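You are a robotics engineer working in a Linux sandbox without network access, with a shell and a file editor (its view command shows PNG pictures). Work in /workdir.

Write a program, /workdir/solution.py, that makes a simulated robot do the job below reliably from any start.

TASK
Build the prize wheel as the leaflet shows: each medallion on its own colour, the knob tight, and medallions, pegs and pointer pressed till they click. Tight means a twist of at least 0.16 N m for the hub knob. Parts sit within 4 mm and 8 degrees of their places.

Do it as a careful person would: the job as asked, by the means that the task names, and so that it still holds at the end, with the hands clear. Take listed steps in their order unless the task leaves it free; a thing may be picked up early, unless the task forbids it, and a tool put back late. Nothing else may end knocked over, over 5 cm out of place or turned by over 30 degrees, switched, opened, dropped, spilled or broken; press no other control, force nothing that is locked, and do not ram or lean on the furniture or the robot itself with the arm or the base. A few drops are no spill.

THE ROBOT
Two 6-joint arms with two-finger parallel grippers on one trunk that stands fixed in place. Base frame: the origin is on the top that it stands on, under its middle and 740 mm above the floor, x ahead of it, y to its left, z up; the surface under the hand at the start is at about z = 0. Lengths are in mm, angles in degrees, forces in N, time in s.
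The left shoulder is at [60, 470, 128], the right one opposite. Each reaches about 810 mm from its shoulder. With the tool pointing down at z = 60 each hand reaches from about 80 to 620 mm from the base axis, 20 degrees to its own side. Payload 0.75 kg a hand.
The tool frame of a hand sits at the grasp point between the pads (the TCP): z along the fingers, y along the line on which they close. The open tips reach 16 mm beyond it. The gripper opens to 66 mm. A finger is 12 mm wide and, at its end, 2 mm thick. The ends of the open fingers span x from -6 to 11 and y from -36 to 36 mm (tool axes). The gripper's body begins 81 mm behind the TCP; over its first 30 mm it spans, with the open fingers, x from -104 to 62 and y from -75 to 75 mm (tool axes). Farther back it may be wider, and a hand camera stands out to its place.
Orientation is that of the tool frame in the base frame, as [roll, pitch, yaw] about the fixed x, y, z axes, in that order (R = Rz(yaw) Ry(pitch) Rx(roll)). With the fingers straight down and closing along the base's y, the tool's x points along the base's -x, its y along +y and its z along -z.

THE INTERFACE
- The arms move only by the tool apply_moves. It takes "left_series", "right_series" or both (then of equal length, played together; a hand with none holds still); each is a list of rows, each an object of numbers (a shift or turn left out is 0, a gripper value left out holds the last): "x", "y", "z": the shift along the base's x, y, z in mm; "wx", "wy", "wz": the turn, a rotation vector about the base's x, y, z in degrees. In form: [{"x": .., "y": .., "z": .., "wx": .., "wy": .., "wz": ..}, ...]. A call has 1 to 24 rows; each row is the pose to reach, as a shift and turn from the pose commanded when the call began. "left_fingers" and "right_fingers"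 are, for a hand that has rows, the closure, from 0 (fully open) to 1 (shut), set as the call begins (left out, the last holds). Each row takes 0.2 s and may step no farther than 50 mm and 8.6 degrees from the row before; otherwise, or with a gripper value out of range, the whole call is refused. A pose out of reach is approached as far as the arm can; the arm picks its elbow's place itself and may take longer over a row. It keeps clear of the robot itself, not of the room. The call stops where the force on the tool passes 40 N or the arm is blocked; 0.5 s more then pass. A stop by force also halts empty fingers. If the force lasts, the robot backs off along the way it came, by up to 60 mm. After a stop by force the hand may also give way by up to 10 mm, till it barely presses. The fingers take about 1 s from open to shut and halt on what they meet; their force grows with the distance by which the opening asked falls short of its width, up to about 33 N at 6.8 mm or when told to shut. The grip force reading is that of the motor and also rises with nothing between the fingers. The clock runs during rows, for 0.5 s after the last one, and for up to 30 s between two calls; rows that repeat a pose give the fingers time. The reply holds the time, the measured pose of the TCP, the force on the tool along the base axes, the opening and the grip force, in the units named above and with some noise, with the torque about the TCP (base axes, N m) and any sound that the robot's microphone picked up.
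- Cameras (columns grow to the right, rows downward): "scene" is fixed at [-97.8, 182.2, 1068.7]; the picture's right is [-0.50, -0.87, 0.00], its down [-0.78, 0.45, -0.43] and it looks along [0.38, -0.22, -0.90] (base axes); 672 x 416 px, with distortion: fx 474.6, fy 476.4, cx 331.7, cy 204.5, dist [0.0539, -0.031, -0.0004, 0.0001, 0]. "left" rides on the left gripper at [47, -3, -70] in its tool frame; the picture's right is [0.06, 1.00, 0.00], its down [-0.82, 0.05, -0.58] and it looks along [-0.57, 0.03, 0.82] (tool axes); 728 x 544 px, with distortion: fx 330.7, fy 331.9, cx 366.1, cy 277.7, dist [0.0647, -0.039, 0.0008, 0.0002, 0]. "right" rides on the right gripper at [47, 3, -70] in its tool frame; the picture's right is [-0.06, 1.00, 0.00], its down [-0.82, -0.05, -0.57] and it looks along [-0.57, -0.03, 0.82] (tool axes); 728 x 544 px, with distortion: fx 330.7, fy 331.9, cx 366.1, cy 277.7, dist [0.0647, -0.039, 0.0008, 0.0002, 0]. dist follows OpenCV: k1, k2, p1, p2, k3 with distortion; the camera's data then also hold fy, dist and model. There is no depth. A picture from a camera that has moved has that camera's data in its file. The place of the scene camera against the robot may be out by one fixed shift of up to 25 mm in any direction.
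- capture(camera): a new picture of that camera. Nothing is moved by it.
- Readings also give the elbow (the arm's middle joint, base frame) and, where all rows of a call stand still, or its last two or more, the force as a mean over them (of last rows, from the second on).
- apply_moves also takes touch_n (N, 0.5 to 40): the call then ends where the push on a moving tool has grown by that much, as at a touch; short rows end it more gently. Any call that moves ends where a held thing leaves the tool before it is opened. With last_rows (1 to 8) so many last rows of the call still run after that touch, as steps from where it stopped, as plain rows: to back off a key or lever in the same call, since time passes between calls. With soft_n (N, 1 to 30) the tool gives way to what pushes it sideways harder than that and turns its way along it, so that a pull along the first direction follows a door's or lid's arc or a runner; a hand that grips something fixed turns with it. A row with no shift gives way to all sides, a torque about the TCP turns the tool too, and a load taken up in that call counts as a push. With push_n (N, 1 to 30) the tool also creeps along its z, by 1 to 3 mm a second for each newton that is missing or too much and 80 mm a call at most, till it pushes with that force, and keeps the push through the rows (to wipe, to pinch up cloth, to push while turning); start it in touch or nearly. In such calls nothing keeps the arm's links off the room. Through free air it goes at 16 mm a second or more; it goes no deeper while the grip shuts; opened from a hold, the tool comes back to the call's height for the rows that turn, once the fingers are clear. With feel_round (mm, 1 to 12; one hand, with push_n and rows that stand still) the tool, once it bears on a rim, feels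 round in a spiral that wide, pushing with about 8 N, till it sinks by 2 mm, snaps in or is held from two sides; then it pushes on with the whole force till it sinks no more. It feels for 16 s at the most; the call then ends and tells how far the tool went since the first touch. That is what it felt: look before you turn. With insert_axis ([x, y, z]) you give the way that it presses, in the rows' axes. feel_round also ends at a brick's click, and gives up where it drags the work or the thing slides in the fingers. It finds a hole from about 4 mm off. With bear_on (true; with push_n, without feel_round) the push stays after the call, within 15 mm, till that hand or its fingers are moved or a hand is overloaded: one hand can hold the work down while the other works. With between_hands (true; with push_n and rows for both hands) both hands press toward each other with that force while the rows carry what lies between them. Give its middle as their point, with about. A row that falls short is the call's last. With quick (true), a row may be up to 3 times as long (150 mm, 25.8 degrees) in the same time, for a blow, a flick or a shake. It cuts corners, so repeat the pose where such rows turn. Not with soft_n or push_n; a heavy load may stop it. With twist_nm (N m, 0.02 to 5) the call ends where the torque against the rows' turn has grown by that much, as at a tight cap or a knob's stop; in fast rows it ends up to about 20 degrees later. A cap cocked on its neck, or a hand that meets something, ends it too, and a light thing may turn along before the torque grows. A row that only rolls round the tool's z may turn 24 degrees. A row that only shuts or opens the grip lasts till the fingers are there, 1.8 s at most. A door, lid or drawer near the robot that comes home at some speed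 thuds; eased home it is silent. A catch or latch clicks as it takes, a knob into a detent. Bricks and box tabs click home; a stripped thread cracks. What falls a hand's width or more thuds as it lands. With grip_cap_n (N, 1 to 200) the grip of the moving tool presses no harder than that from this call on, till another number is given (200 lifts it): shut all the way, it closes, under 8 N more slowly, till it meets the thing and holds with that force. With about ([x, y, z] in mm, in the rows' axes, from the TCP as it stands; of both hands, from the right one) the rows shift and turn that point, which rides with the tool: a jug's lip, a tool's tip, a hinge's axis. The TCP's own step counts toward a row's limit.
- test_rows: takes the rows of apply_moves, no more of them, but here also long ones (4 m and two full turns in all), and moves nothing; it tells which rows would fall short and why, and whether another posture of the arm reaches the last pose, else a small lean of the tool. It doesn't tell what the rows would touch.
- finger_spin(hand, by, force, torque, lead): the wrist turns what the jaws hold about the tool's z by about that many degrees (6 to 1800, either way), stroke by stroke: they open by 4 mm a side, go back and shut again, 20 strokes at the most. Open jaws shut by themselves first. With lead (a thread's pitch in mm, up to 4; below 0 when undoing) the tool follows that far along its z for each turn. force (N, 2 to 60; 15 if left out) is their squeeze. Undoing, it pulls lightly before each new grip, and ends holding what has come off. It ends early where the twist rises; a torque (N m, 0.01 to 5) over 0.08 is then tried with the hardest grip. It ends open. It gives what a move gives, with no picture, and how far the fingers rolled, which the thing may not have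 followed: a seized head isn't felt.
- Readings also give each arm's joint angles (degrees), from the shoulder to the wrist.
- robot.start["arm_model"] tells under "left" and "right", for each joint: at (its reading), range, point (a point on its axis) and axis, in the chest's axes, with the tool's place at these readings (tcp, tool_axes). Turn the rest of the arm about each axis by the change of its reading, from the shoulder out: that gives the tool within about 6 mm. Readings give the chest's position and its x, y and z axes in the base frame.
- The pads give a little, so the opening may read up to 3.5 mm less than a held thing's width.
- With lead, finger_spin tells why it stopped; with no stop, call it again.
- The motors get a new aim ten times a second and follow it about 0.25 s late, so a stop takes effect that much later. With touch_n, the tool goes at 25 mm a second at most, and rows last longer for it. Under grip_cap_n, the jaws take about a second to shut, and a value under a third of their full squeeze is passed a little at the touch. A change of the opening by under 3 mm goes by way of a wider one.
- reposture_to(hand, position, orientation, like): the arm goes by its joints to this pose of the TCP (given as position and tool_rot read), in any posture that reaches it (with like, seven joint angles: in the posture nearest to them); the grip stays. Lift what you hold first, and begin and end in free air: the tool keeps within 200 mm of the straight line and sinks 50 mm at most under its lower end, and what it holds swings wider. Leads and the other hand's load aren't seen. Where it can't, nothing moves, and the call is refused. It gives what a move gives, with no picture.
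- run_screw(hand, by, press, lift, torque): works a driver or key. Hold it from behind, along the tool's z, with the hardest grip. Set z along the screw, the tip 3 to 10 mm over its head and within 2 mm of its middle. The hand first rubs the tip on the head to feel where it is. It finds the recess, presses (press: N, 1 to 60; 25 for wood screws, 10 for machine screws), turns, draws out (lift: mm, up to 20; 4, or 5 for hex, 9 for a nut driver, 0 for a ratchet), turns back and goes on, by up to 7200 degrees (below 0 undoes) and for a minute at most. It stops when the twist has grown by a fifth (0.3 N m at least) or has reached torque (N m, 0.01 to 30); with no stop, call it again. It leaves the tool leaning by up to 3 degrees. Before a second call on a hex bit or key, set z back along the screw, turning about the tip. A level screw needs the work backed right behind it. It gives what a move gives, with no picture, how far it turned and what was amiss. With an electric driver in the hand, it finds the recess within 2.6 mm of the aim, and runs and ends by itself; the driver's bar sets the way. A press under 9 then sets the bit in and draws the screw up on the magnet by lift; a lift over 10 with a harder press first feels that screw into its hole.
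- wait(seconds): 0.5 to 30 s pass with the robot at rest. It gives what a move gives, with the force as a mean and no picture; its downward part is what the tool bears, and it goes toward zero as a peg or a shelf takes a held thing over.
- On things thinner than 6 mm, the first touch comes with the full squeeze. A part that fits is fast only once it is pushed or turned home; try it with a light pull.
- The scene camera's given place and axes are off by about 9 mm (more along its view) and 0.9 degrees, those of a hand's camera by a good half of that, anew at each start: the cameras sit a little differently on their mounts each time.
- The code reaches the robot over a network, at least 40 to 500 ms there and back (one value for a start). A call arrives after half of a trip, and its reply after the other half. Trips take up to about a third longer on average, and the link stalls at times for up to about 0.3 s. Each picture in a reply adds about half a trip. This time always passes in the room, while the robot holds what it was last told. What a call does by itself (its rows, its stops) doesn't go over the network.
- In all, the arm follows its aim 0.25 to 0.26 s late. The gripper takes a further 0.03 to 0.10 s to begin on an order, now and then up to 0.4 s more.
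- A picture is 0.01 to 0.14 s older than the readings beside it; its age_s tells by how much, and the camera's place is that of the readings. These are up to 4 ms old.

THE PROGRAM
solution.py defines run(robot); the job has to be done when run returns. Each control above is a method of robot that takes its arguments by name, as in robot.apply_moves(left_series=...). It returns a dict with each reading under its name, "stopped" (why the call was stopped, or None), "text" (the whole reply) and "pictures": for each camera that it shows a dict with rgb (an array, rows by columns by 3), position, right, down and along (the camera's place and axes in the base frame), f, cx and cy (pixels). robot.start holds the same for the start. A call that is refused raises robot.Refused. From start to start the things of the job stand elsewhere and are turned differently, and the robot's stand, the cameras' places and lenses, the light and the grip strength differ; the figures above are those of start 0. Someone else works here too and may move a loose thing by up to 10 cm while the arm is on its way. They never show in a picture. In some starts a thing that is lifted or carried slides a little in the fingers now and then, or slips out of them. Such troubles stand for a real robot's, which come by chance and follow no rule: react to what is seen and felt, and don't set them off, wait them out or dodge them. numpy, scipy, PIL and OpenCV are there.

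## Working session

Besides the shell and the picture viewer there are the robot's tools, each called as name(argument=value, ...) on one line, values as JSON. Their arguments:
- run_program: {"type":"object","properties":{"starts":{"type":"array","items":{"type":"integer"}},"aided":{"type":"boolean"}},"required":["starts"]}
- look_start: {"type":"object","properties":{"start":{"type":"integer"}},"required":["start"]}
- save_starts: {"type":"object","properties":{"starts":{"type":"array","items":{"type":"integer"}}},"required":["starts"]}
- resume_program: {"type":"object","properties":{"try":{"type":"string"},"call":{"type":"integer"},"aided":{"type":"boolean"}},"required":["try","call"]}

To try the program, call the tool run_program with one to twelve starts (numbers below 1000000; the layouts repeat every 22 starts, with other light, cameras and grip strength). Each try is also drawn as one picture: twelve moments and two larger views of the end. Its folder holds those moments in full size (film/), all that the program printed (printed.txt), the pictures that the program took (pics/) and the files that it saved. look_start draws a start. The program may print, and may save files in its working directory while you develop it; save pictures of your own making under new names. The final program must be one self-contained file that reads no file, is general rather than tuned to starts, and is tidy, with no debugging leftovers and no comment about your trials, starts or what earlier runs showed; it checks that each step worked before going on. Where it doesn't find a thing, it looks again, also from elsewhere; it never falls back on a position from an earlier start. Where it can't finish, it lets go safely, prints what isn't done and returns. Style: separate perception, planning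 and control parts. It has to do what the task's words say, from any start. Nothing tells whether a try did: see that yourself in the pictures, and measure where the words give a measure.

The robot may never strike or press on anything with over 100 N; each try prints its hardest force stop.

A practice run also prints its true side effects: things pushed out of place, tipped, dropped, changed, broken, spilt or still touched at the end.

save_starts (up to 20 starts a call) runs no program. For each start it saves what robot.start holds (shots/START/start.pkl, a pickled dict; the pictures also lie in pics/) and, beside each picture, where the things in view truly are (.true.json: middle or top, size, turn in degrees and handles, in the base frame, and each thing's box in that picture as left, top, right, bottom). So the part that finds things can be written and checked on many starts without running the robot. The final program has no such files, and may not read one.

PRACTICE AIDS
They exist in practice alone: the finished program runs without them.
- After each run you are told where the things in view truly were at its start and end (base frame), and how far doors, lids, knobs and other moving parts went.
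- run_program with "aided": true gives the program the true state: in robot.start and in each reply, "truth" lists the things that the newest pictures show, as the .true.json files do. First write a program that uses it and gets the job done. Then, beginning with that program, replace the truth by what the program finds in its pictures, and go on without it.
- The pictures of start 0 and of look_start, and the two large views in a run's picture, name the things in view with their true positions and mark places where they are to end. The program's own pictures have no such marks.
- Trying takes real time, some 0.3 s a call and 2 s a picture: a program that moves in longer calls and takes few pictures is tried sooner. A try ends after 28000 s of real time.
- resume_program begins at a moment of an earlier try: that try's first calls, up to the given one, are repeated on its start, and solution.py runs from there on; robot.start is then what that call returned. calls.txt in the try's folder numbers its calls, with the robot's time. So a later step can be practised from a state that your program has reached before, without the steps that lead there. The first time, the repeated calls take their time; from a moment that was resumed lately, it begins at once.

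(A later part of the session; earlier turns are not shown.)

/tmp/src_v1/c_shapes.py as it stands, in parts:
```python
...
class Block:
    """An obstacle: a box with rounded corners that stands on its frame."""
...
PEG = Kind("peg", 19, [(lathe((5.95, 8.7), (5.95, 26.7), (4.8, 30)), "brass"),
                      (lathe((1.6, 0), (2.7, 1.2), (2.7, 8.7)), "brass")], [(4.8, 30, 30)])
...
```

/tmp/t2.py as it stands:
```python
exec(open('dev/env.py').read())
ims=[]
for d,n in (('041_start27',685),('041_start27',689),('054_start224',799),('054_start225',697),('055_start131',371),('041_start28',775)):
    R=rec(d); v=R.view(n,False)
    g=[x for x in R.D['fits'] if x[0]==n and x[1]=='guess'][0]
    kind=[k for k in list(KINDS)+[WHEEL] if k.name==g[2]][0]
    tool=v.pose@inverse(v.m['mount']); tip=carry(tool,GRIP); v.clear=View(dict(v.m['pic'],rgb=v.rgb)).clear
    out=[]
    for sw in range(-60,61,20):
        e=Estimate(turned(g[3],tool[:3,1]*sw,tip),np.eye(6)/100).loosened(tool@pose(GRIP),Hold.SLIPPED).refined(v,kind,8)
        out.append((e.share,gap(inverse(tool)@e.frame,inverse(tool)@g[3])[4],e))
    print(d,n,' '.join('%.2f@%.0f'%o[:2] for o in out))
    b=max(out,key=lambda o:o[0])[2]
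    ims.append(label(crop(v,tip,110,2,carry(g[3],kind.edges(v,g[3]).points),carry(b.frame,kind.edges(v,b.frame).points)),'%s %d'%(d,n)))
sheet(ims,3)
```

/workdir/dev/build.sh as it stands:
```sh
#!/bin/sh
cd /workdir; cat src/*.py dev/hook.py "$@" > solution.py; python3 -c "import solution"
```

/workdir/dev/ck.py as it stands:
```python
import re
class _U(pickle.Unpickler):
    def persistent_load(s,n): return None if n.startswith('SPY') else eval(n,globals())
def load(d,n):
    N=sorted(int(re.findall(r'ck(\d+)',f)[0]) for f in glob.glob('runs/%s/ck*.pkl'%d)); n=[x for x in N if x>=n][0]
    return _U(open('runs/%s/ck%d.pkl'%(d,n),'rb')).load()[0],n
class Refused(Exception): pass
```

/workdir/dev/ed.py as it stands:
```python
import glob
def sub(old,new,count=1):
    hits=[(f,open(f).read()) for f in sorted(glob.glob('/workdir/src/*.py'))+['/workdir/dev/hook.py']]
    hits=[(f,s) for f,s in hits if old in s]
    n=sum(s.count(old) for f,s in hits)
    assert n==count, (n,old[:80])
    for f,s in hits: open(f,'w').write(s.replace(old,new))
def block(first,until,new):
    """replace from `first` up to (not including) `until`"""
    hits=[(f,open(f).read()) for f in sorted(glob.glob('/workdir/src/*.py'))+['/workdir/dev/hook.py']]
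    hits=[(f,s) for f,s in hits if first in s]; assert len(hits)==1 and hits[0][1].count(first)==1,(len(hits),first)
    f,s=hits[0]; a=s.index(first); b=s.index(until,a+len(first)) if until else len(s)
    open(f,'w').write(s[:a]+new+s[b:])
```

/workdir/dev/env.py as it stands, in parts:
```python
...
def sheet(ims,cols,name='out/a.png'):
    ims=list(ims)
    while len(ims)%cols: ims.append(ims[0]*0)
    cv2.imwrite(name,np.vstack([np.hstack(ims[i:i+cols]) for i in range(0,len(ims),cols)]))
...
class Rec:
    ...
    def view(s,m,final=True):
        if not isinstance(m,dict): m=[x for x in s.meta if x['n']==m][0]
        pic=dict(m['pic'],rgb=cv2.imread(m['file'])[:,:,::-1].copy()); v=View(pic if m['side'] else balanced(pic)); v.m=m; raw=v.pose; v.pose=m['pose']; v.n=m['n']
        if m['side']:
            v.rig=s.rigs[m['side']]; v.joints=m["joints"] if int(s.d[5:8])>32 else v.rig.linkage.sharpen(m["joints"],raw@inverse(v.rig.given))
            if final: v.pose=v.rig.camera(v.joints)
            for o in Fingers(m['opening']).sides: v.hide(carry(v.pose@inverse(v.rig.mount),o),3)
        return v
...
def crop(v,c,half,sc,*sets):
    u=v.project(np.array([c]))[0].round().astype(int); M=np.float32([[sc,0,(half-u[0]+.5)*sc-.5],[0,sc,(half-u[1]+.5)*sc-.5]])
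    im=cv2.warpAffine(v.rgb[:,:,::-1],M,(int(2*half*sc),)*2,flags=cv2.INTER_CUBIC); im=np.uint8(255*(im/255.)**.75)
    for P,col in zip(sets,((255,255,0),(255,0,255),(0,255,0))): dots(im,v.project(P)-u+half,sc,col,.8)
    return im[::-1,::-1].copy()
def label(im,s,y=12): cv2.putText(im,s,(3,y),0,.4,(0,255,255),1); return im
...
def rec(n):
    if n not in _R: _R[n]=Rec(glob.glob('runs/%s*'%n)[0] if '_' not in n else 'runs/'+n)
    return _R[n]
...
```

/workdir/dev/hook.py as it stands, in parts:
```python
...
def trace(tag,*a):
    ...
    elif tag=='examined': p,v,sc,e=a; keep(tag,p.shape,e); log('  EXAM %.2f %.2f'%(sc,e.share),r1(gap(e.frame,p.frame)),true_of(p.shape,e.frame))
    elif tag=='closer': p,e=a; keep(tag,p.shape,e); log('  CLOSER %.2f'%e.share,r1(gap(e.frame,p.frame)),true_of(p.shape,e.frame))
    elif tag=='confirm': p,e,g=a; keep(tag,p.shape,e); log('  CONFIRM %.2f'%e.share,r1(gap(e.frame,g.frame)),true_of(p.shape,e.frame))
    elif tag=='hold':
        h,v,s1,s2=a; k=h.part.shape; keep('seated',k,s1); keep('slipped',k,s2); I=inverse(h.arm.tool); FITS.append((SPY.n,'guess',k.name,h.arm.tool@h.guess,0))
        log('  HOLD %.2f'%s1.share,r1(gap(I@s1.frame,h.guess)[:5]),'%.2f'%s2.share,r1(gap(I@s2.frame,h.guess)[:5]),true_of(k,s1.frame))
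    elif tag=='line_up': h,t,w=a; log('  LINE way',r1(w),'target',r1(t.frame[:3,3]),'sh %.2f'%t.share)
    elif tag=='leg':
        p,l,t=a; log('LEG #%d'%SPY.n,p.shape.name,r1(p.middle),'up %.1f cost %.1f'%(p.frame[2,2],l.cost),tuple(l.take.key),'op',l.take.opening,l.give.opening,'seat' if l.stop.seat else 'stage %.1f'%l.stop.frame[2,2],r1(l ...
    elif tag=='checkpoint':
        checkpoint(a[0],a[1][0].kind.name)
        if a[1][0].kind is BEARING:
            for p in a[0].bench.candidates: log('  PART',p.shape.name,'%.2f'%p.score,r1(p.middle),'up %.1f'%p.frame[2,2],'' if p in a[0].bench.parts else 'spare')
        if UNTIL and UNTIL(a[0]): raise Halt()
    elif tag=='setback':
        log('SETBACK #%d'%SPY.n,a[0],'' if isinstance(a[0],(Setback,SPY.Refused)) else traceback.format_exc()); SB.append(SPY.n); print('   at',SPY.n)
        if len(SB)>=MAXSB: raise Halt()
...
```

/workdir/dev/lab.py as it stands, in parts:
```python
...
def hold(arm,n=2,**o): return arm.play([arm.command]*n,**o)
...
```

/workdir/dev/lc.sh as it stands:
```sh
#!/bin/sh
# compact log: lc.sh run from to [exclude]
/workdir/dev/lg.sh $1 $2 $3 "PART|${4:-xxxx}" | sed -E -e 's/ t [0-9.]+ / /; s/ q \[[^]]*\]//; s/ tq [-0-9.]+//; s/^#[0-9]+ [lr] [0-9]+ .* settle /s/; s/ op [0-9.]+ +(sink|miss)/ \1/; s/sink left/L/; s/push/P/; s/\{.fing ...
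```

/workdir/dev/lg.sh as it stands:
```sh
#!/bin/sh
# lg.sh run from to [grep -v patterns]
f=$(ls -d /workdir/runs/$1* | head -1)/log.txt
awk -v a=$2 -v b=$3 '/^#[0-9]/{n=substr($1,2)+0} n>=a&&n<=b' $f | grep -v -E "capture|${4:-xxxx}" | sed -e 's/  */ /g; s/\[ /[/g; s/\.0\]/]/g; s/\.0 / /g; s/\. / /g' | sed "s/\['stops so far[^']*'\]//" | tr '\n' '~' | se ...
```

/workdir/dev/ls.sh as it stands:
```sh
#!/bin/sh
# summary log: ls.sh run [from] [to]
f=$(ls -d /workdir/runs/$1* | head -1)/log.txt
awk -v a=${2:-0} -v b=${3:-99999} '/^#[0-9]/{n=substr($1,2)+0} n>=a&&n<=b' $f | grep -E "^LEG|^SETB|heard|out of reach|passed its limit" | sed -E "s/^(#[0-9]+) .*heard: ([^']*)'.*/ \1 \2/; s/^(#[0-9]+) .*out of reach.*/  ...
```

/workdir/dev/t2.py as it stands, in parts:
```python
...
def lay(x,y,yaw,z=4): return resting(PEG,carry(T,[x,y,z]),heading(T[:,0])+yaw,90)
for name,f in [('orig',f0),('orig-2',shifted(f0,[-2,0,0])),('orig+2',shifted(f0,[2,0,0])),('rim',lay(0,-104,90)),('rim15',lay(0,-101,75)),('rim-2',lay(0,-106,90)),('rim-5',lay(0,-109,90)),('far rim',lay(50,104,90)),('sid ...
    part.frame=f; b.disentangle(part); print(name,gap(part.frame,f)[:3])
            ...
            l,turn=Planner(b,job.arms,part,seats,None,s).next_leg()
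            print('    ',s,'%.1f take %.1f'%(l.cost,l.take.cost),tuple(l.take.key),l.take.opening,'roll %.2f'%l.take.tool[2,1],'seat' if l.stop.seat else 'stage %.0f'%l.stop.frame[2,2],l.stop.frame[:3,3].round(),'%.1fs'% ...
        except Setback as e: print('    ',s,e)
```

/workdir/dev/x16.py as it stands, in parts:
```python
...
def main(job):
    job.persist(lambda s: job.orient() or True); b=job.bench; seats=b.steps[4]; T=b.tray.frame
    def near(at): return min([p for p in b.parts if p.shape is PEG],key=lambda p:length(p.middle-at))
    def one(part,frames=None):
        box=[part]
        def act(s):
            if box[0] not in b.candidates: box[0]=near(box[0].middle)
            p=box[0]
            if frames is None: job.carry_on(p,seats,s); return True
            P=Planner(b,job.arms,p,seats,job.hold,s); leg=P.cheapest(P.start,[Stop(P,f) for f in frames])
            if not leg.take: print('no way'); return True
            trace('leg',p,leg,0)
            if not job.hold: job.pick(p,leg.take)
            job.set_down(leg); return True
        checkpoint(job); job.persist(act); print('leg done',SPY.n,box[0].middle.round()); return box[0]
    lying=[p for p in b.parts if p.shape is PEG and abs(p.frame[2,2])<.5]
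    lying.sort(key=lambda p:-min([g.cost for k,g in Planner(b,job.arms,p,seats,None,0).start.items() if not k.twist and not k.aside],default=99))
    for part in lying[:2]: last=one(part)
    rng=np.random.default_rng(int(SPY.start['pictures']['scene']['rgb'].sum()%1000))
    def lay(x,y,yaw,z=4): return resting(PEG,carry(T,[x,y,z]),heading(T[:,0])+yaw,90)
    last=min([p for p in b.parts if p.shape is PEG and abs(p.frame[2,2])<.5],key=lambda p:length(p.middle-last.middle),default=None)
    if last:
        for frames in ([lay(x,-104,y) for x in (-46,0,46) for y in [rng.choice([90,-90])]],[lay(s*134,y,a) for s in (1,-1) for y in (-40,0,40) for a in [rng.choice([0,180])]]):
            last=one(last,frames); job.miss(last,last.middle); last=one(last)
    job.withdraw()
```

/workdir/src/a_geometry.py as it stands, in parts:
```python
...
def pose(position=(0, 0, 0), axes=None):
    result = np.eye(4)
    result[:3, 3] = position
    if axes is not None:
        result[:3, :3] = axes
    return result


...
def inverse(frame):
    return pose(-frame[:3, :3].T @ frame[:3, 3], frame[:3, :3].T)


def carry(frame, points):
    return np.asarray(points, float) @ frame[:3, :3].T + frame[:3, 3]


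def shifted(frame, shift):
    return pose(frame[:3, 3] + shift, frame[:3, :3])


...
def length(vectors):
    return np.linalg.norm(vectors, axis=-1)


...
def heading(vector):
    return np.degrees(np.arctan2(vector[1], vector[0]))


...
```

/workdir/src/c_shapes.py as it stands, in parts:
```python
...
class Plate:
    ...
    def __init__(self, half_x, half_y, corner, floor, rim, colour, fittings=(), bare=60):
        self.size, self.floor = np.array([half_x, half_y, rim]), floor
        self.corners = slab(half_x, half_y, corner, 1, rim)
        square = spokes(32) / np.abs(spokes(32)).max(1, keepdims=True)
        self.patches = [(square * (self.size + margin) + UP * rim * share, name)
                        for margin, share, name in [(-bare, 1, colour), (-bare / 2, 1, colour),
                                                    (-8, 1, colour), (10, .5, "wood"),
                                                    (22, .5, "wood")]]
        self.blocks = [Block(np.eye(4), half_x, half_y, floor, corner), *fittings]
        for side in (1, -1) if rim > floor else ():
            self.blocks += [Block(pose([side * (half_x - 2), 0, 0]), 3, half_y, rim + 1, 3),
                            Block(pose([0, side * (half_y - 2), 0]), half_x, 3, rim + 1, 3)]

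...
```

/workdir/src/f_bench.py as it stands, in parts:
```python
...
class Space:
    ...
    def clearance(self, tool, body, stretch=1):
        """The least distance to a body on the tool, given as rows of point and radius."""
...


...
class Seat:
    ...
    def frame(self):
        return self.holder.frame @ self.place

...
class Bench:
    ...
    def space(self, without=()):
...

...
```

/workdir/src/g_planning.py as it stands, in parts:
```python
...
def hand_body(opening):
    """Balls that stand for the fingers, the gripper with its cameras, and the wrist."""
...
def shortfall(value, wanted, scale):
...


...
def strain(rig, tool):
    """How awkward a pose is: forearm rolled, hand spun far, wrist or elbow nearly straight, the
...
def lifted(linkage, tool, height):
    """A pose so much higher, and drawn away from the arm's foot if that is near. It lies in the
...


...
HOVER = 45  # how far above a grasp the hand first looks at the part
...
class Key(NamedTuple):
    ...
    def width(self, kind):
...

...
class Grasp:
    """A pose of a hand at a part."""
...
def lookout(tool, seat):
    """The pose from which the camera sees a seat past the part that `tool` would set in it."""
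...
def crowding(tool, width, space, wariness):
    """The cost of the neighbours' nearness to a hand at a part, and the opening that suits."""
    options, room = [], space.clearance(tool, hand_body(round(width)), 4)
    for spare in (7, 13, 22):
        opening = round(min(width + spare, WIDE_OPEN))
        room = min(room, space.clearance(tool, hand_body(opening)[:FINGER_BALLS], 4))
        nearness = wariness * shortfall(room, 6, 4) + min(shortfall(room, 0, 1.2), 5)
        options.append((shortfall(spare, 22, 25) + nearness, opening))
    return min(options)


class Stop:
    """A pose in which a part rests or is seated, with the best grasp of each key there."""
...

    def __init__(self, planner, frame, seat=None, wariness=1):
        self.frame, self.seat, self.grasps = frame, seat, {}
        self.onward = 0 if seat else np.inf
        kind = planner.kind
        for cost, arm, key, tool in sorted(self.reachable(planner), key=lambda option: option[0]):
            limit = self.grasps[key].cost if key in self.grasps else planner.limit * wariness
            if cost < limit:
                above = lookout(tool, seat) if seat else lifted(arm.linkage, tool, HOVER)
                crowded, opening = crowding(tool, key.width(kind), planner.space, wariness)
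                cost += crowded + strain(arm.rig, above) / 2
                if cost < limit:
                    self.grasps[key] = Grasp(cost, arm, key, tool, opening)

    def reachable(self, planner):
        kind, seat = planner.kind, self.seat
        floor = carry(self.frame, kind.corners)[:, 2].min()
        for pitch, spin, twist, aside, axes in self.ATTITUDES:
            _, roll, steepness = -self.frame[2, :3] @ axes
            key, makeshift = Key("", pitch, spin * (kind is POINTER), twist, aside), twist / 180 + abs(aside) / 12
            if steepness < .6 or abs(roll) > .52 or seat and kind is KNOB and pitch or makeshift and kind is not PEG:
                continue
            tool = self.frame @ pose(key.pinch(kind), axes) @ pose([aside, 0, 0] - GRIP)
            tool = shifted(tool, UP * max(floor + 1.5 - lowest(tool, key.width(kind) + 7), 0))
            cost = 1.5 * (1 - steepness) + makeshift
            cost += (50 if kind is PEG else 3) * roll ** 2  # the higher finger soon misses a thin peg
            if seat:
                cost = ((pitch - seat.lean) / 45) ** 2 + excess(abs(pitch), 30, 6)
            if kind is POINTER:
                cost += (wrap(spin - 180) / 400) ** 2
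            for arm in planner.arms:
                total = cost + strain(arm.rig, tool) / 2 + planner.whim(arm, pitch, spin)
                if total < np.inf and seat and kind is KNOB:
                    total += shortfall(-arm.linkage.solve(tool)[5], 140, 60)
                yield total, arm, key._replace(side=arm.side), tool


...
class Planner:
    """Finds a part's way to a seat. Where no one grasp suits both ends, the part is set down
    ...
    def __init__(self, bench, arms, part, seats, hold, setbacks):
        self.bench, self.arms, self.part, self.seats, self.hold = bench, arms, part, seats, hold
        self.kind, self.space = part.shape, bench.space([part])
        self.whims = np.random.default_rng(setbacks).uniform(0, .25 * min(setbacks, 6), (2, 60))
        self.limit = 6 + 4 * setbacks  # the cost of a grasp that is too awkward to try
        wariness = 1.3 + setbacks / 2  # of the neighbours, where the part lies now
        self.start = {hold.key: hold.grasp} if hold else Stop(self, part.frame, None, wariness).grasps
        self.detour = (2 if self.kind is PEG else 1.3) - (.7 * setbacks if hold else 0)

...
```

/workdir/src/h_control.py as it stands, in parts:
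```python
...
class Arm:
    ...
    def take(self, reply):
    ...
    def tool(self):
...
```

```bash
cd /workdir; for s in 2205 27 49 665 12 6; do echo == $s; dev/ls.sh 059_start$s | cut -c1-120; done; dev/lc.sh 059_start12 132 190 "HOLD|guide|sight" | cut -c1-170; grep -A12 "90, 0, 90" runs/059_*/log.txt | grep -E "EXAM" | cut -c1-100 | head -20
```

```text
== 2205
#130 peg [217 -208 10] up 0 cost 13 (r -90, 0, 0, -8) stage 0 [117 32 5]
#155 peg [401 -46 6] up 0 cost 6 (r 80, 0, 0, 0) stage 0 [95 -15 5]
SETBACK #161 the peg lies otherwise than it seemed to 
#163 peg [404 -46 5] up 0 cost 9 (r -110, 0, 0, 0) stage 0 [123 22 5]
#186 peg [110 15 5] up -0 cost inf (r 90, 0, 90, 0) stage 0 [210 -147 10]
SETBACK #216 the peg is not where it was seen 
#216 peg [125 45 5] up -0 cost inf (r 90, 0, 90, 0) stage 0 [210 -147 10]
#296 peg [212 -161 9] up 0 cost 8 (r -90, 0, 90, -4) stage 0 [112 52 5]
#320 peg [125 45 6] up 0 cost inf (r -90, 0, 90, 0) stage 0 [290 -341 10]
#373 peg [274 -339 9] up -0 cost 7 (r -90, 0, 90, 4) stage 0 [112 37 5]
== 27
#130 peg [218 -208 10] up 0 cost 11 (r -90, 0, 0, -8) stage 0 [117 32 5]
#152 peg [401 -48 6] up 0 cost 9 (r 110, 0, 0, 0) stage 0 [117 -28 5]
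#179 peg [110 -15 6] up 0 cost inf (r 90, 0, 90, 0) stage 0 [210 -147 10]
#236 peg [213 -162 9] up 0 cost 8 (r -90, 0, 90, -4) stage 0 [97 -22 5]
#261 peg [110 -15 6] up 0 cost inf (r -90, 0, 90, 0) stage 0 [260 -342 10]
#315 peg [274 -340 9] up -0 cost 7 (r -90, 0, 90, -4) stage 0 [97 -22 5]
== 49
#133 peg [217 -207 10] up 0 cost 10 (r -90, 0, 0, -8) stage 0 [117 -58 5]
#156 peg [400 -46 6] up 0 cost 5 (r 110, 0, 0, 0) stage 0 [477 -418 5]
#182 peg [485 -405 5] up -0 cost inf (r 90, 0, 90, 0) stage 0 [209 -147 10]
#233 peg [210 -161 9] up 0 cost 8 (r -90, 0, 90, -4) stage 0 [477 -392 5]
#258 peg [485 -405 5] up -0 cost inf (r -90, 0, 90, 0) stage 0 [259 -342 9]
#308 peg [274 -340 9] up -0 cost 7 (r -90, 0, 90, -4) stage 0 [477 -392 5]
== 665
#133 peg [218 -207 10] up 0 cost 11 (r -90, 0, 0, -8) stage 0 [117 32 5]
#159 peg [401 -47 6] up 0 cost 8 (r -110, 0, 0, 0) stage 0 [123 22 5]
#183 peg [110 15 5] up -0 cost inf (r 90, 0, 90, 0) stage 0 [210 -147 10]
#222 peg [233 -162 9] up -0 cost 6 (r 80, 0, 0, 0) stage 0 [95 -15 5]
#274 peg [109 -15 5] up -0 cost 3 (l -40, 0, 0, 0) stage 1 [110 15 0]
== 12
SETBACK #132 no hand can take the peg to its seat 
#132 peg [455 -391 10] up 0 cost 18 (r 50, 0, 0, 0) stage 1 [110 15 0]
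SETBACK #148 the peg is not in the hand 
#168 peg [457 -393 9] up 0 cost 20 (r 50, 0, 0, 0) stage 1 [110 -15 0]
== 6
#130 peg [275 -264 10] up 0 cost 12 (r 90, 0, 0, 8) stage 0 [237 -88 5]
#170 peg [224 -136 6] up 0 cost 5 (r 80, 0, 0, 0) stage 0 [110 45 5]
#198 peg [125 45 6] up 0 cost inf (r -90, 0, 90, 0) stage 0 [259 -198 10]
#252 peg [261 -213 9] up 0 cost 8 (r -90, 0, 90, -4) stage 0 [112 -52 5]
#275 peg [125 -45 5] up -0 cost inf (r -90, 0, 90, 0) stage 0 [340 -392 10]
#332 peg [325 -390 9] up 0 cost 7 (r -90, 0, 90, 4) stage 0 [112 -52 5]
CHECKPOINT 132 real 274 cpu 56
SETBACK #132 no hand can take the peg to its seat 
LEG #132 peg [455.6 -391 10] up 0 cost 18.2 ('right', 50, 0, 0, 0) op 34 34 stage 1 [110 15 0] turn 0
#134 r 24 F0.48} [421.2 -480.3 115.4] f [1.1 -0.4 3.8] op 34.1 
#135 r 7 go s[1.2 -0.2 -0.4]
 EXAM 0.83 0.79 [3.5 -0.3 -0.6 0.9 -0.7 0.1] ERR [28.1 -156.3 -9.9] tilt 90/0
#138 r 5 go s[-0.3 2.2 -0.8] s[0.4 -0.9 -1.4]
 CLOSER 0.77 [0.5 0.2 -0.5 -0.6 0.2 -0.1] ERR [28.6 -156.1 -10.4] tilt 90/0 L 5 P -5.8
#142 r 4 [441.2 -396.6 21.5] f [-8 -3.9 9.1] L 3.1 P 2.3
#143 r 1 [441.1 -397 21.8] f [-1.6 -2 -1.5] L 3.5 P -4.2
#144 r 4 [441.8 -397 21.4] f [-6.2 -3.8 5.3] L 3.1 P 2.2
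#145 r 4 [441.9 -396.9 21.3] f [-5.3 -1.7 9.8] L 3 P 2.9
#146 r 1 [441.9 -397.9 21.9] f [-1.2 -1.9 -0.5] op 34.1 
#147 r 1 F1.0} [443.2 -400.1 22.1] f [2.1 -0.3 0.9] op 13.5 
#148 r 2 [443.1 -400.1 22.1] f [2.8 -1.1 0.7] op 13.5 
SETBACK #148 the peg is not in the hand 
#149 r 1 [443.1 -400.1 22.1] f [-0.7 0.2 -1.4] op 13.5 
#150 r 4 F0.48} [442.8 -401.2 22.3] f [-2.1 -2.4 -0.7] op 34.6 
#151 r 1 [442.9 -401.1 22.3] f [-0.7 0.3 -0.2] op 34.6 
#152 r 9 go
#153 r 24 [260.6 -536.2 216.5] f [-0.4 2.4 -4.9] op 34.6 
#154 r 6 go
 inspect [457 -373 4.] 4
#157 r 8 go s[-1.1 2.1 0]
#160 r 7 go s[0 -1.5 1]
#163 r 14 go s[1.2 -0.6 0.8]
#166 r 8 go s[-1.8 1.6 -1.9]
 ADOPT peg 0.75 [458.6 -394.5 9.9] [-1 -0 0] ERR [27.6 -160.5 -9.1] tilt 89/0
LEG #168 peg [457.6 -393.5 9.9] up 0 cost 20 ('right', 50, 0, 0, 0) op 19 34 stage 1 [110 -15 0] turn 0
#169 r 16 go
#171 r 24 F0.71} [412 -486.7 117.4] f [-0.3 -0.6 3.1] op 18.7 
#172 r 8 go s[1.4 -1.4 -0.7]
 EXAM 0.83 0.80 [2.3 -2.2 -0.4 0.2 -0.1 -0.2] ERR [28.9 -161.7 -9.4] tilt 90/0
#175 r 4 go s[-0 1.9 0.7] s[-0.1 1.4 1.1] s[0.3 1.4 1.1] s[-1 0.7 -0.7]
 CLOSER 0.76 [0.1 -0.7 -0.3 0.2 0.4 -0.2] ERR [29 -162.3 -9.6] tilt 89/0 s[-1.5 0.8 -1.2] s[0.5 1 -1.2]
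 CLOSER 0.69 [1.2 -0.1 0.2 -0.2 -0 0.1] ERR [30.2 -161.4 -9.4] tilt 89/0 s[0.7 0.9 0.3] s[0.5 0.4 -0.1]
 CLOSER 0.55 [0.9 -0.3 0.4 0.3 -0.1 0.1] ERR [31.2 -161.8 -9] tilt 89/0 L 3.9 P -5.0
#187 r 4 [441.9 -401 21] f [-3.2 -1.1 3.4] L 0.2 P 0.1
#188 r 1 [442 -401 20.9] f [1.9 2.9 -0.8] op 18.7 
#189 r 1 F1.0} [442.3 -400.2 21.6] f [0.8 2.8 -0.5] op 10.7 
#190 r 2 [442.4 -400.2 21.6] f [0.1 2.9 0.2] op 10.7 
runs/059_start2205/log.txt-  EXAM 0.09 0.08 [-4.9 14.6 0.7 1.0 -1.3 21.4] ERR [-17.3 -18.6 0.2] tilt
runs/059_start2205/log.txt-  EXAM 0.79 0.77 [0.1 -0.0 -0.6 0.1 0.2 0.4] ERR [-1.0 1.0 -0.6] tilt 90/
runs/059_start2205/log.txt-  EXAM 0.79 0.78 [0.2 -0.7 -0.9 0.0 0.3 0.2] ERR [1.7 2.9 -0.9] tilt 90/9
runs/059_start2205/log.txt-  EXAM 0.77 0.78 [-0.2 0.5 -0.9 -0.2 1.2 0.4] ERR [-0.2 1.6 -1.2] tilt 90
runs/059_start2205/log.txt-  EXAM 0.70 0.77 [0.9 -2.5 -0.9 -0.1 0.8 -0.6] ERR [4.6 1.8 -0.8] tilt 89
runs/059_start27/log.txt-  EXAM 0.78 0.79 [0.1 -1.6 -0.7 0.5 0.3 -0.1] ERR [-14.8 -62.6 -0.6] tilt 8
runs/059_start27/log.txt-  EXAM 0.83 0.79 [0.2 0.2 -0.8 -0.3 -0.4 0.5] ERR [77.6 59.1 -5.8] tilt 89/
runs/059_start27/log.txt-  EXAM 0.77 0.77 [2.1 0.5 -0.2 0.3 -0.5 -0.5] ERR [-12.8 -60.6 -0.1] tilt 8
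runs/059_start27/log.txt-  EXAM 0.81 0.73 [0.0 -3.8 -0.6 -0.1 0.4 0.8] ERR [-9.0 -49.2 -9.8] tilt 90
runs/059_start49/log.txt-  EXAM 0.82 0.69 [-1.6 -0.9 -2.2 1.4 -3.2 1.1] ERR [200.1 -110.7 -14.5] til
runs/059_start49/log.txt-  EXAM 0.83 0.80 [-1.6 0.6 -0.8 -1.7 -0.2 0.4] ERR [73.4 59.8 -5.4] tilt 88
runs/059_start49/log.txt-  EXAM 0.82 0.69 [-3.5 -1.1 -2.4 -4.6 -0.9 -0.3] ERR [198.4 -111.1 -14.3] t
runs/059_start49/log.txt-  EXAM 0.83 0.76 [0.7 -1.4 -1.1 -0.2 -1.2 -0.7] ERR [-7.6 -46.1 -9.8] tilt 
runs/059_start6/log.txt-  EXAM 0.80 0.73 [-0.8 -1.8 -1.4 1.3 -0.6 0.3] ERR [-103.8 117.3 -1.3] tilt 
runs/059_start6/log.txt-  EXAM 0.83 0.78 [-0.9 0.0 -0.9 -0.1 0.4 1.7] ERR [-19.9 91.3 -9.9] tilt 89/
runs/059_start6/log.txt-  EXAM 0.72 0.71 [-0.6 -1.3 -2.0 2.8 -3.9 -3.7] ERR [-103.1 26.8 -0.8] tilt 
runs/059_start6/log.txt-  EXAM 0.64 0.76 [-0.2 -0.8 -1.3 -0.6 1.2 -0.6] ERR [51.4 -35.2 -10.0] tilt 
runs/059_start665/log.txt-  EXAM 0.79 0.73 [-2.1 6.2 -0.5 -0.8 0.9 -0.1] ERR [-19.2 -23.8 -0.3] tilt
```

```bash
cd /workdir; cat > dev/t1.py <<'E'
exec(open('dev/env.py').read()); exec(open('dev/ck.py').read())
R=rec('059_start12'); ims=[]
for n in (137,141,159,162,165,168,174,186):
    v=R.view(n); ims.append(label(crop(v,np.array([457,-392,10]),90,2.2),'%d'%n))
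sheet(ims,4)
job,n=load('059_start12',132); b=job.bench; T=b.tray.frame
part=min(b.parts,key=lambda p:length(p.middle-[457,-392,10])); print(carry(inverse(T),part.middle),heading(part.frame[:,2])-heading(T[:,0]))
P=Planner(b,job.arms,part,b.steps[4],None,0); P.limit=30; F={}
for k,g in sorted(Stop(P,part.frame,None,1.3).grasps.items(),key=lambda kg:kg[1].cost)[:25]: print(tuple(k),'%.1f'%g.cost,g.opening,'roll %.2f'%g.tool[2,1],'%.1f'%P.space.clearance(g.tool,hand_body(g.opening),4),'%.1f'%P.space.clearance(g.tool,hand_body(round(k.width(PEG))),4))
E
python dev/t1.py
```

```text
[129.98  91.02   9.95] 270.0103048540392
('right', -90, 0, 0, 0) 10.3 34 roll 0.00 2.0 -1.0
('right', -100, 0, 0, 0) 10.3 34 roll 0.00 2.0 -1.0
('right', -80, 0, 0, 0) 10.3 34 roll 0.00 2.0 -1.0
('right', -110, 0, 0, 0) 10.4 34 roll 0.00 2.0 -1.0
('right', -70, 0, 0, 0) 10.4 34 roll 0.00 2.0 -1.0
('right', 90, 0, 0, 0) 10.5 34 roll -0.00 2.0 -1.0
('right', 80, 0, 0, 0) 10.5 34 roll -0.00 2.0 -1.0
('right', 70, 0, 0, 0) 10.6 34 roll -0.00 2.0 -1.0
('right', 90, 0, 90, 0) 10.9 52 roll 0.00 2.0 -1.0
('right', -90, 0, 90, 0) 10.9 52 roll 0.00 2.0 -1.0
('right', -90, 0, 0, 8) 11.0 34 roll 0.00 2.0 -1.0
('right', -90, 0, 0, -8) 11.0 34 roll 0.00 2.0 -1.0
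('right', 90, 0, 0, -8) 11.2 34 roll -0.00 2.0 -1.0
('right', 90, 0, 0, 8) 11.2 34 roll -0.00 2.0 -1.0
('right', 90, 0, 90, -4) 11.2 52 roll 0.00 2.0 -1.0
('right', 90, 0, 90, 4) 11.2 52 roll 0.00 -1.7 -1.7
('right', -90, 0, 90, 4) 11.2 52 roll 0.00 2.0 -1.0
('right', -90, 0, 90, -4) 11.2 52 roll 0.00 -1.7 -1.7
('right', -120, 0, 0, 0) 11.6 34 roll 0.00 2.0 -2.9
('right', -60, 0, 0, 0) 12.0 34 roll 0.00 2.0 -2.9
('right', -130, 0, 0, 0) 12.1 34 roll -0.26 -1.8 -0.5
('right', 60, 0, 0, 0) 12.2 34 roll -0.00 2.0 -2.9
('right', 130, 0, 0, 0) 12.3 34 roll 0.26 -1.8 -0.5
('right', 120, 0, 0, 0) 12.4 34 roll 0.26 -1.8 -0.5
('right', -50, 0, 0, 0) 12.5 34 roll -0.26 -1.8 -0.5
```

View /workdir/out/a.png

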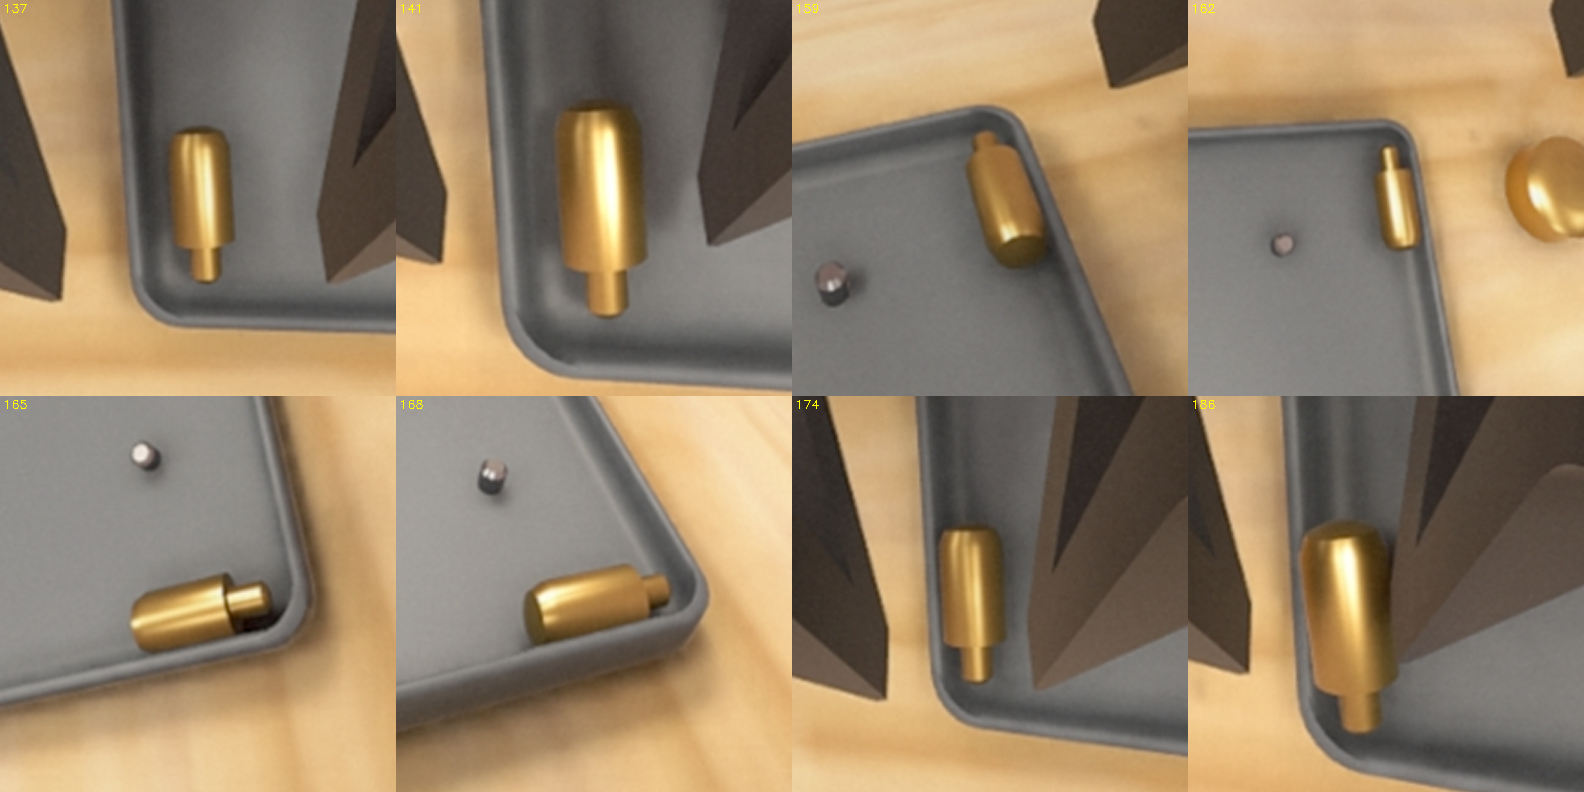

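```bash
cd /workdir; python - <<'E'
exec(open('/workdir/dev/ed.py').read())
sub('''        options.append((shortfall(spare, 22, 25) + nearness, opening))
''','''        options.append((shortfall(spare, 22, 25) + nearness, opening))
        if room < 0:  # any wider, the fingers would take the neighbour in
            break
''')
block('    def __init__(self, planner, frame, seat=None, wariness=1):','    def reachable','''    def __init__(self, planner, frame, seat=None, wariness=1, offsets=(0,)):
        self.frame, self.seat, self.grasps = frame, seat, {}
        self.onward = 0 if seat else np.inf
        options = sorted(self.reachable(planner), key=lambda option: option[0])
        for (cost, arm, key, tool), across in itertools.product(options, offsets):
            limit = self.grasps[key].cost if key in self.grasps else planner.limit * wariness
            cost, tool = cost + (across / 3.5) ** 2, shifted(tool, tool[:3, 1] * across)
            if cost < limit:
                above = lookout(tool, seat) if seat else lifted(arm.linkage, tool, HOVER)
                crowded, opening = crowding(tool, key.width(planner.kind), planner.space, wariness)
                cost += crowded + strain(arm.rig, above) / 2
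                if cost < limit:
                    self.grasps[key] = Grasp(cost, arm, key, tool, opening)

''')
sub('''        self.start = {hold.key: hold.grasp} if hold else Stop(self, part.frame, None, wariness).grasps
''','''        rolls = self.kind is PEG and abs(part.frame[2, 2]) < .3  # so the hand may keep to one side of it
        self.start = ({hold.key: hold.grasp} if hold else
                      Stop(self, part.frame, None, wariness, (0, 2, -2, 4, -4) if rolls else (0,)).grasps)
''')
sub('''            self.blocks += [Block(pose([side * (half_x - 2), 0, 0]), 3, half_y, rim + 1, 3),
                            Block(pose([0, side * (half_y - 2), 0]), half_x, 3, rim + 1, 3)]''','''            self.blocks += [Block(pose([side * (half_x - 1.5), 0, 0]), 2.5, half_y, rim + 1, 2.5),
                            Block(pose([0, side * (half_y - 1.5), 0]), half_x, 2.5, rim + 1, 2.5)]''')
sub("tuple(l.take.key),'op'","tuple(l.take.key),'y %.0f roll %.2f'%(carry(inverse(l.take.tool),p.middle)[1],l.take.tool[2,1]),'op'")
E
sed -i "s/('corner',lay(124,104,90)),('corner',lay(124,104,-90))/('L12',lay(130,91,0)),('L12+2',lay(132,91,0)),('L12-2',lay(128,91,0)),('L12 touch',lay(135,91,0)),('corner',lay(125,105,90))/; s/'roll %.2f'%l.take.tool\[2,1\]/'roll %.2f y %.0f'%(l.take.tool[2,1],carry(inverse(l.take.tool),part.middle)[1])/" dev/t2.py; python dev/t2.py | tail -n +2
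```

```text
orig [0. 0. 0.]
     {(0, 8): '2.2@-90', (0, 0): '3.7@-120', (90, 4): '7.2@90'}
     0 10.2 take 2.2 ('right', -90, 0, 0, -8) 19 roll 0.00 y 2 stage 0 [118.  58.   6.] 5.5s
     2 13.5 take 3.4 ('right', -90, 0, 0, -8) 19 roll 0.00 y 2 stage 0 [118.  58.   6.] 6.0s
orig-2 [0. 0. 0.]
     {(0, 8): '3.3@-90', (0, 0): '5.0@-120'}
     0 11.3 take 3.3 ('right', -90, 0, 0, -8) 19 roll 0.00 y 4 stage 0 [118.  58.   6.] 6.5s
     2 14.8 take 4.6 ('right', -90, 0, 0, -8) 19 roll 0.00 y 4 stage 0 [118.  58.   6.] 6.2s
orig+2 [0. 0. 0.]
     {(0, 8): '1.7@-90', (0, 0): '2.5@-120', (90, 4): '5.4@-90'}
     0 9.1 take 3.2 ('right', -70, 0, 0, 0) 19 roll 0.00 y 2 stage 0 [118.  58.   6.] 6.7s
     2 13.0 take 2.8 ('right', -90, 0, 0, -8) 19 roll 0.00 y 0 stage 0 [118.  58.   6.] 8.0s
rim [0. 0. 0.]
     {(90, 4): '1.4@-90', (90, 0): '4.1@-90', (0, 0): '6.3@-90', (0, 8): '7.0@-90'}
     0 8.1 take 1.4 ('right', -90, 0, 90, -4) 52 roll 0.00 y -0 stage 0 [97.  8.  6.] 7.1s
     2 11.1 take 2.5 ('right', -90, 0, 90, -4) 52 roll 0.00 y -0 stage 0 [118.  58.   6.] 7.8s
rim15 [0. 0. 0.]
     {(90, 4): '4.2@90', (0, 8): '6.3@-90', (90, 0): '7.2@90', (0, 0): '7.3@-110'}
     0 10.8 take 4.2 ('right', -90, 0, 90, -4) 37 roll 0.00 y 2 stage 0 [97.  8.  6.] 5.8s
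     2 15.2 take 6.6 ('right', -90, 0, 90, -4) 37 roll 0.00 y 2 stage 0 [118.  58.   6.] 8.1s
rim-2 [2. 0. 0.]
     {(90, 4): '1.4@-90', (90, 0): '4.1@-90', (0, 0): '6.3@-90', (0, 8): '7.0@-90'}
     0 8.1 take 1.4 ('right', -90, 0, 90, -4) 52 roll 0.00 y -0 stage 0 [97.  8.  6.] 5.8s
     2 11.1 take 2.5 ('right', -90, 0, 90, -4) 52 roll 0.00 y -0 stage 0 [118.  58.   6.] 6.5s
rim-5 [5. 0. 0.]
     {(90, 4): '1.4@-90', (90, 0): '4.1@-90', (0, 0): '6.3@-90', (0, 8): '7.0@-90'}
     0 8.1 take 1.4 ('right', -90, 0, 90, -4) 52 roll 0.00 y 0 stage 0 [97.  8.  6.] 5.1s
     2 11.1 take 2.5 ('right', -90, 0, 90, -4) 52 roll 0.00 y 0 stage 0 [118.  58.   6.] 5.5s
far rim [0. 0. 0.]
     {(90, 4): '1.4@-90', (90, 0): '4.1@-90', (0, 0): '6.4@-90', (0, 8): '7.0@-90'}
     0 7.9 take 1.4 ('right', -90, 0, 90, 4) 52 roll 0.00 y 0 stage 0 [97. 22.  6.] 5.1s
     2 11.2 take 2.5 ('right', -90, 0, 90, 4) 52 roll 0.00 y 0 stage 0 [97. 22.  6.] 6.4s
side [0. 0. 0.]
     {(90, 4): '1.4@90', (90, 0): '4.1@90', (0, 0): '6.3@-90', (0, 8): '7.0@-90'}
     0 8.0 take 1.5 ('right', -90, 0, 90, 4) 52 roll 0.00 y 0 stage 0 [97. 22.  6.] 5.1s
     2 11.3 take 2.6 ('right', -90, 0, 90, 4) 52 roll 0.00 y 0 stage 0 [97. 22.  6.] 5.8s
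L12 [0. 0. 0.]
     {(0, 0): '4.1@-90', (90, 0): '4.7@90', (0, 8): '4.8@-90', (90, 4): '5.0@90'}
     0 9.7 take 4.4 ('right', 80, 0, 0, 0) 19 roll -0.00 y 4 stage 0 [ 95. -15.   6.] 5.4s
     2 14.2 take 6.7 ('right', 80, 0, 0, 0) 19 roll -0.00 y 4 stage 0 [ 95. -15.   6.] 6.0s
L12+2 [0. 0. 0.]
     {(90, 0): '4.7@90', (90, 4): '5.0@90'}
     0 10.9 take 4.7 ('right', -90, 0, 90, 0) 37 roll 0.00 y 4 stage 0 [97. 22.  6.] 5.3s
     2 15.6 take 7.1 ('right', -90, 0, 90, 0) 37 roll 0.00 y 4 stage 0 [97. 22.  6.] 5.8s
L12-2 [0. 0. 0.]
     {(0, 0): '2.7@-90', (0, 8): '3.3@-90', (90, 0): '4.7@90', (90, 4): '5.0@90'}
     0 8.2 take 2.9 ('right', 80, 0, 0, 0) 19 roll -0.00 y 4 stage 0 [ 95. -15.   6.] 6.3s
     2 11.6 take 4.1 ('right', 80, 0, 0, 0) 19 roll -0.00 y 4 stage 0 [ 95. -15.   6.] 6.1s
L12 touch [0. 1. 0.]
     {(90, 4): '5.0@90', (90, 0): '5.4@90', (0, 0): '6.3@-90', (0, 8): '7.0@-90'}
     0 11.5 take 5.1 ('right', -90, 0, 90, 4) 37 roll 0.00 y 4 stage 0 [97. 22.  6.] 5.1s
     2 15.2 take 11.6 ('right', -40, 0, 0, 0) 19 roll 0.00 y 4 stage 1 [ 455. -300.    0.] 5.8s
corner [-1.  0.  0.]
     {(0, 0): '6.4@-90', (90, 0): '6.9@-90', (0, 8): '7.0@-90', (90, 4): '7.2@-90'}
     0 9.8 take 6.9 ('right', 50, 0, 0, 0) 19 roll -0.00 y -4 stage 1 [110. -15.   0.] 6.3s
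     2 14.8 take 10.8 ('right', 50, 0, 0, 0) 19 roll -0.00 y -4 stage 1 [110. -15.   0.] 5.8s
outside [-3.  0.  0.]
     {(90, 4): '1.6@-90', (90, 0): '5.0@-90'}
     0 8.1 take 1.6 ('right', -90, 0, 90, 4) 52 roll 0.00 y 0 stage 0 [97. 22.  6.] 6.2s
     2 11.3 take 2.6 ('right', -90, 0, 90, 4) 52 roll 0.00 y 0 stage 0 [97. 22.  6.] 7.3s
```

```bash
cd /workdir; python - <<'E'
s=open('dev/x16.py').read()
a=s.index("        for frames in ("); b=s.index("            last=one(last,frames)")
s=s[:a]+"        for frames in ([lay(s*134.5,y,a) for s in (1,-1) for y in (89,) for a in [rng.choice([0,180])]],):\n"+s[b:]
s=s.replace("P=Planner(b,job.arms,p,seats,job.hold,s); leg","P=Planner(b,job.arms,p,seats,job.hold,s); P.limit=14; leg")
open('dev/x16.py','w').write(s)
E
dev/build.sh dev/x16.py
```

```text
(no output)
```

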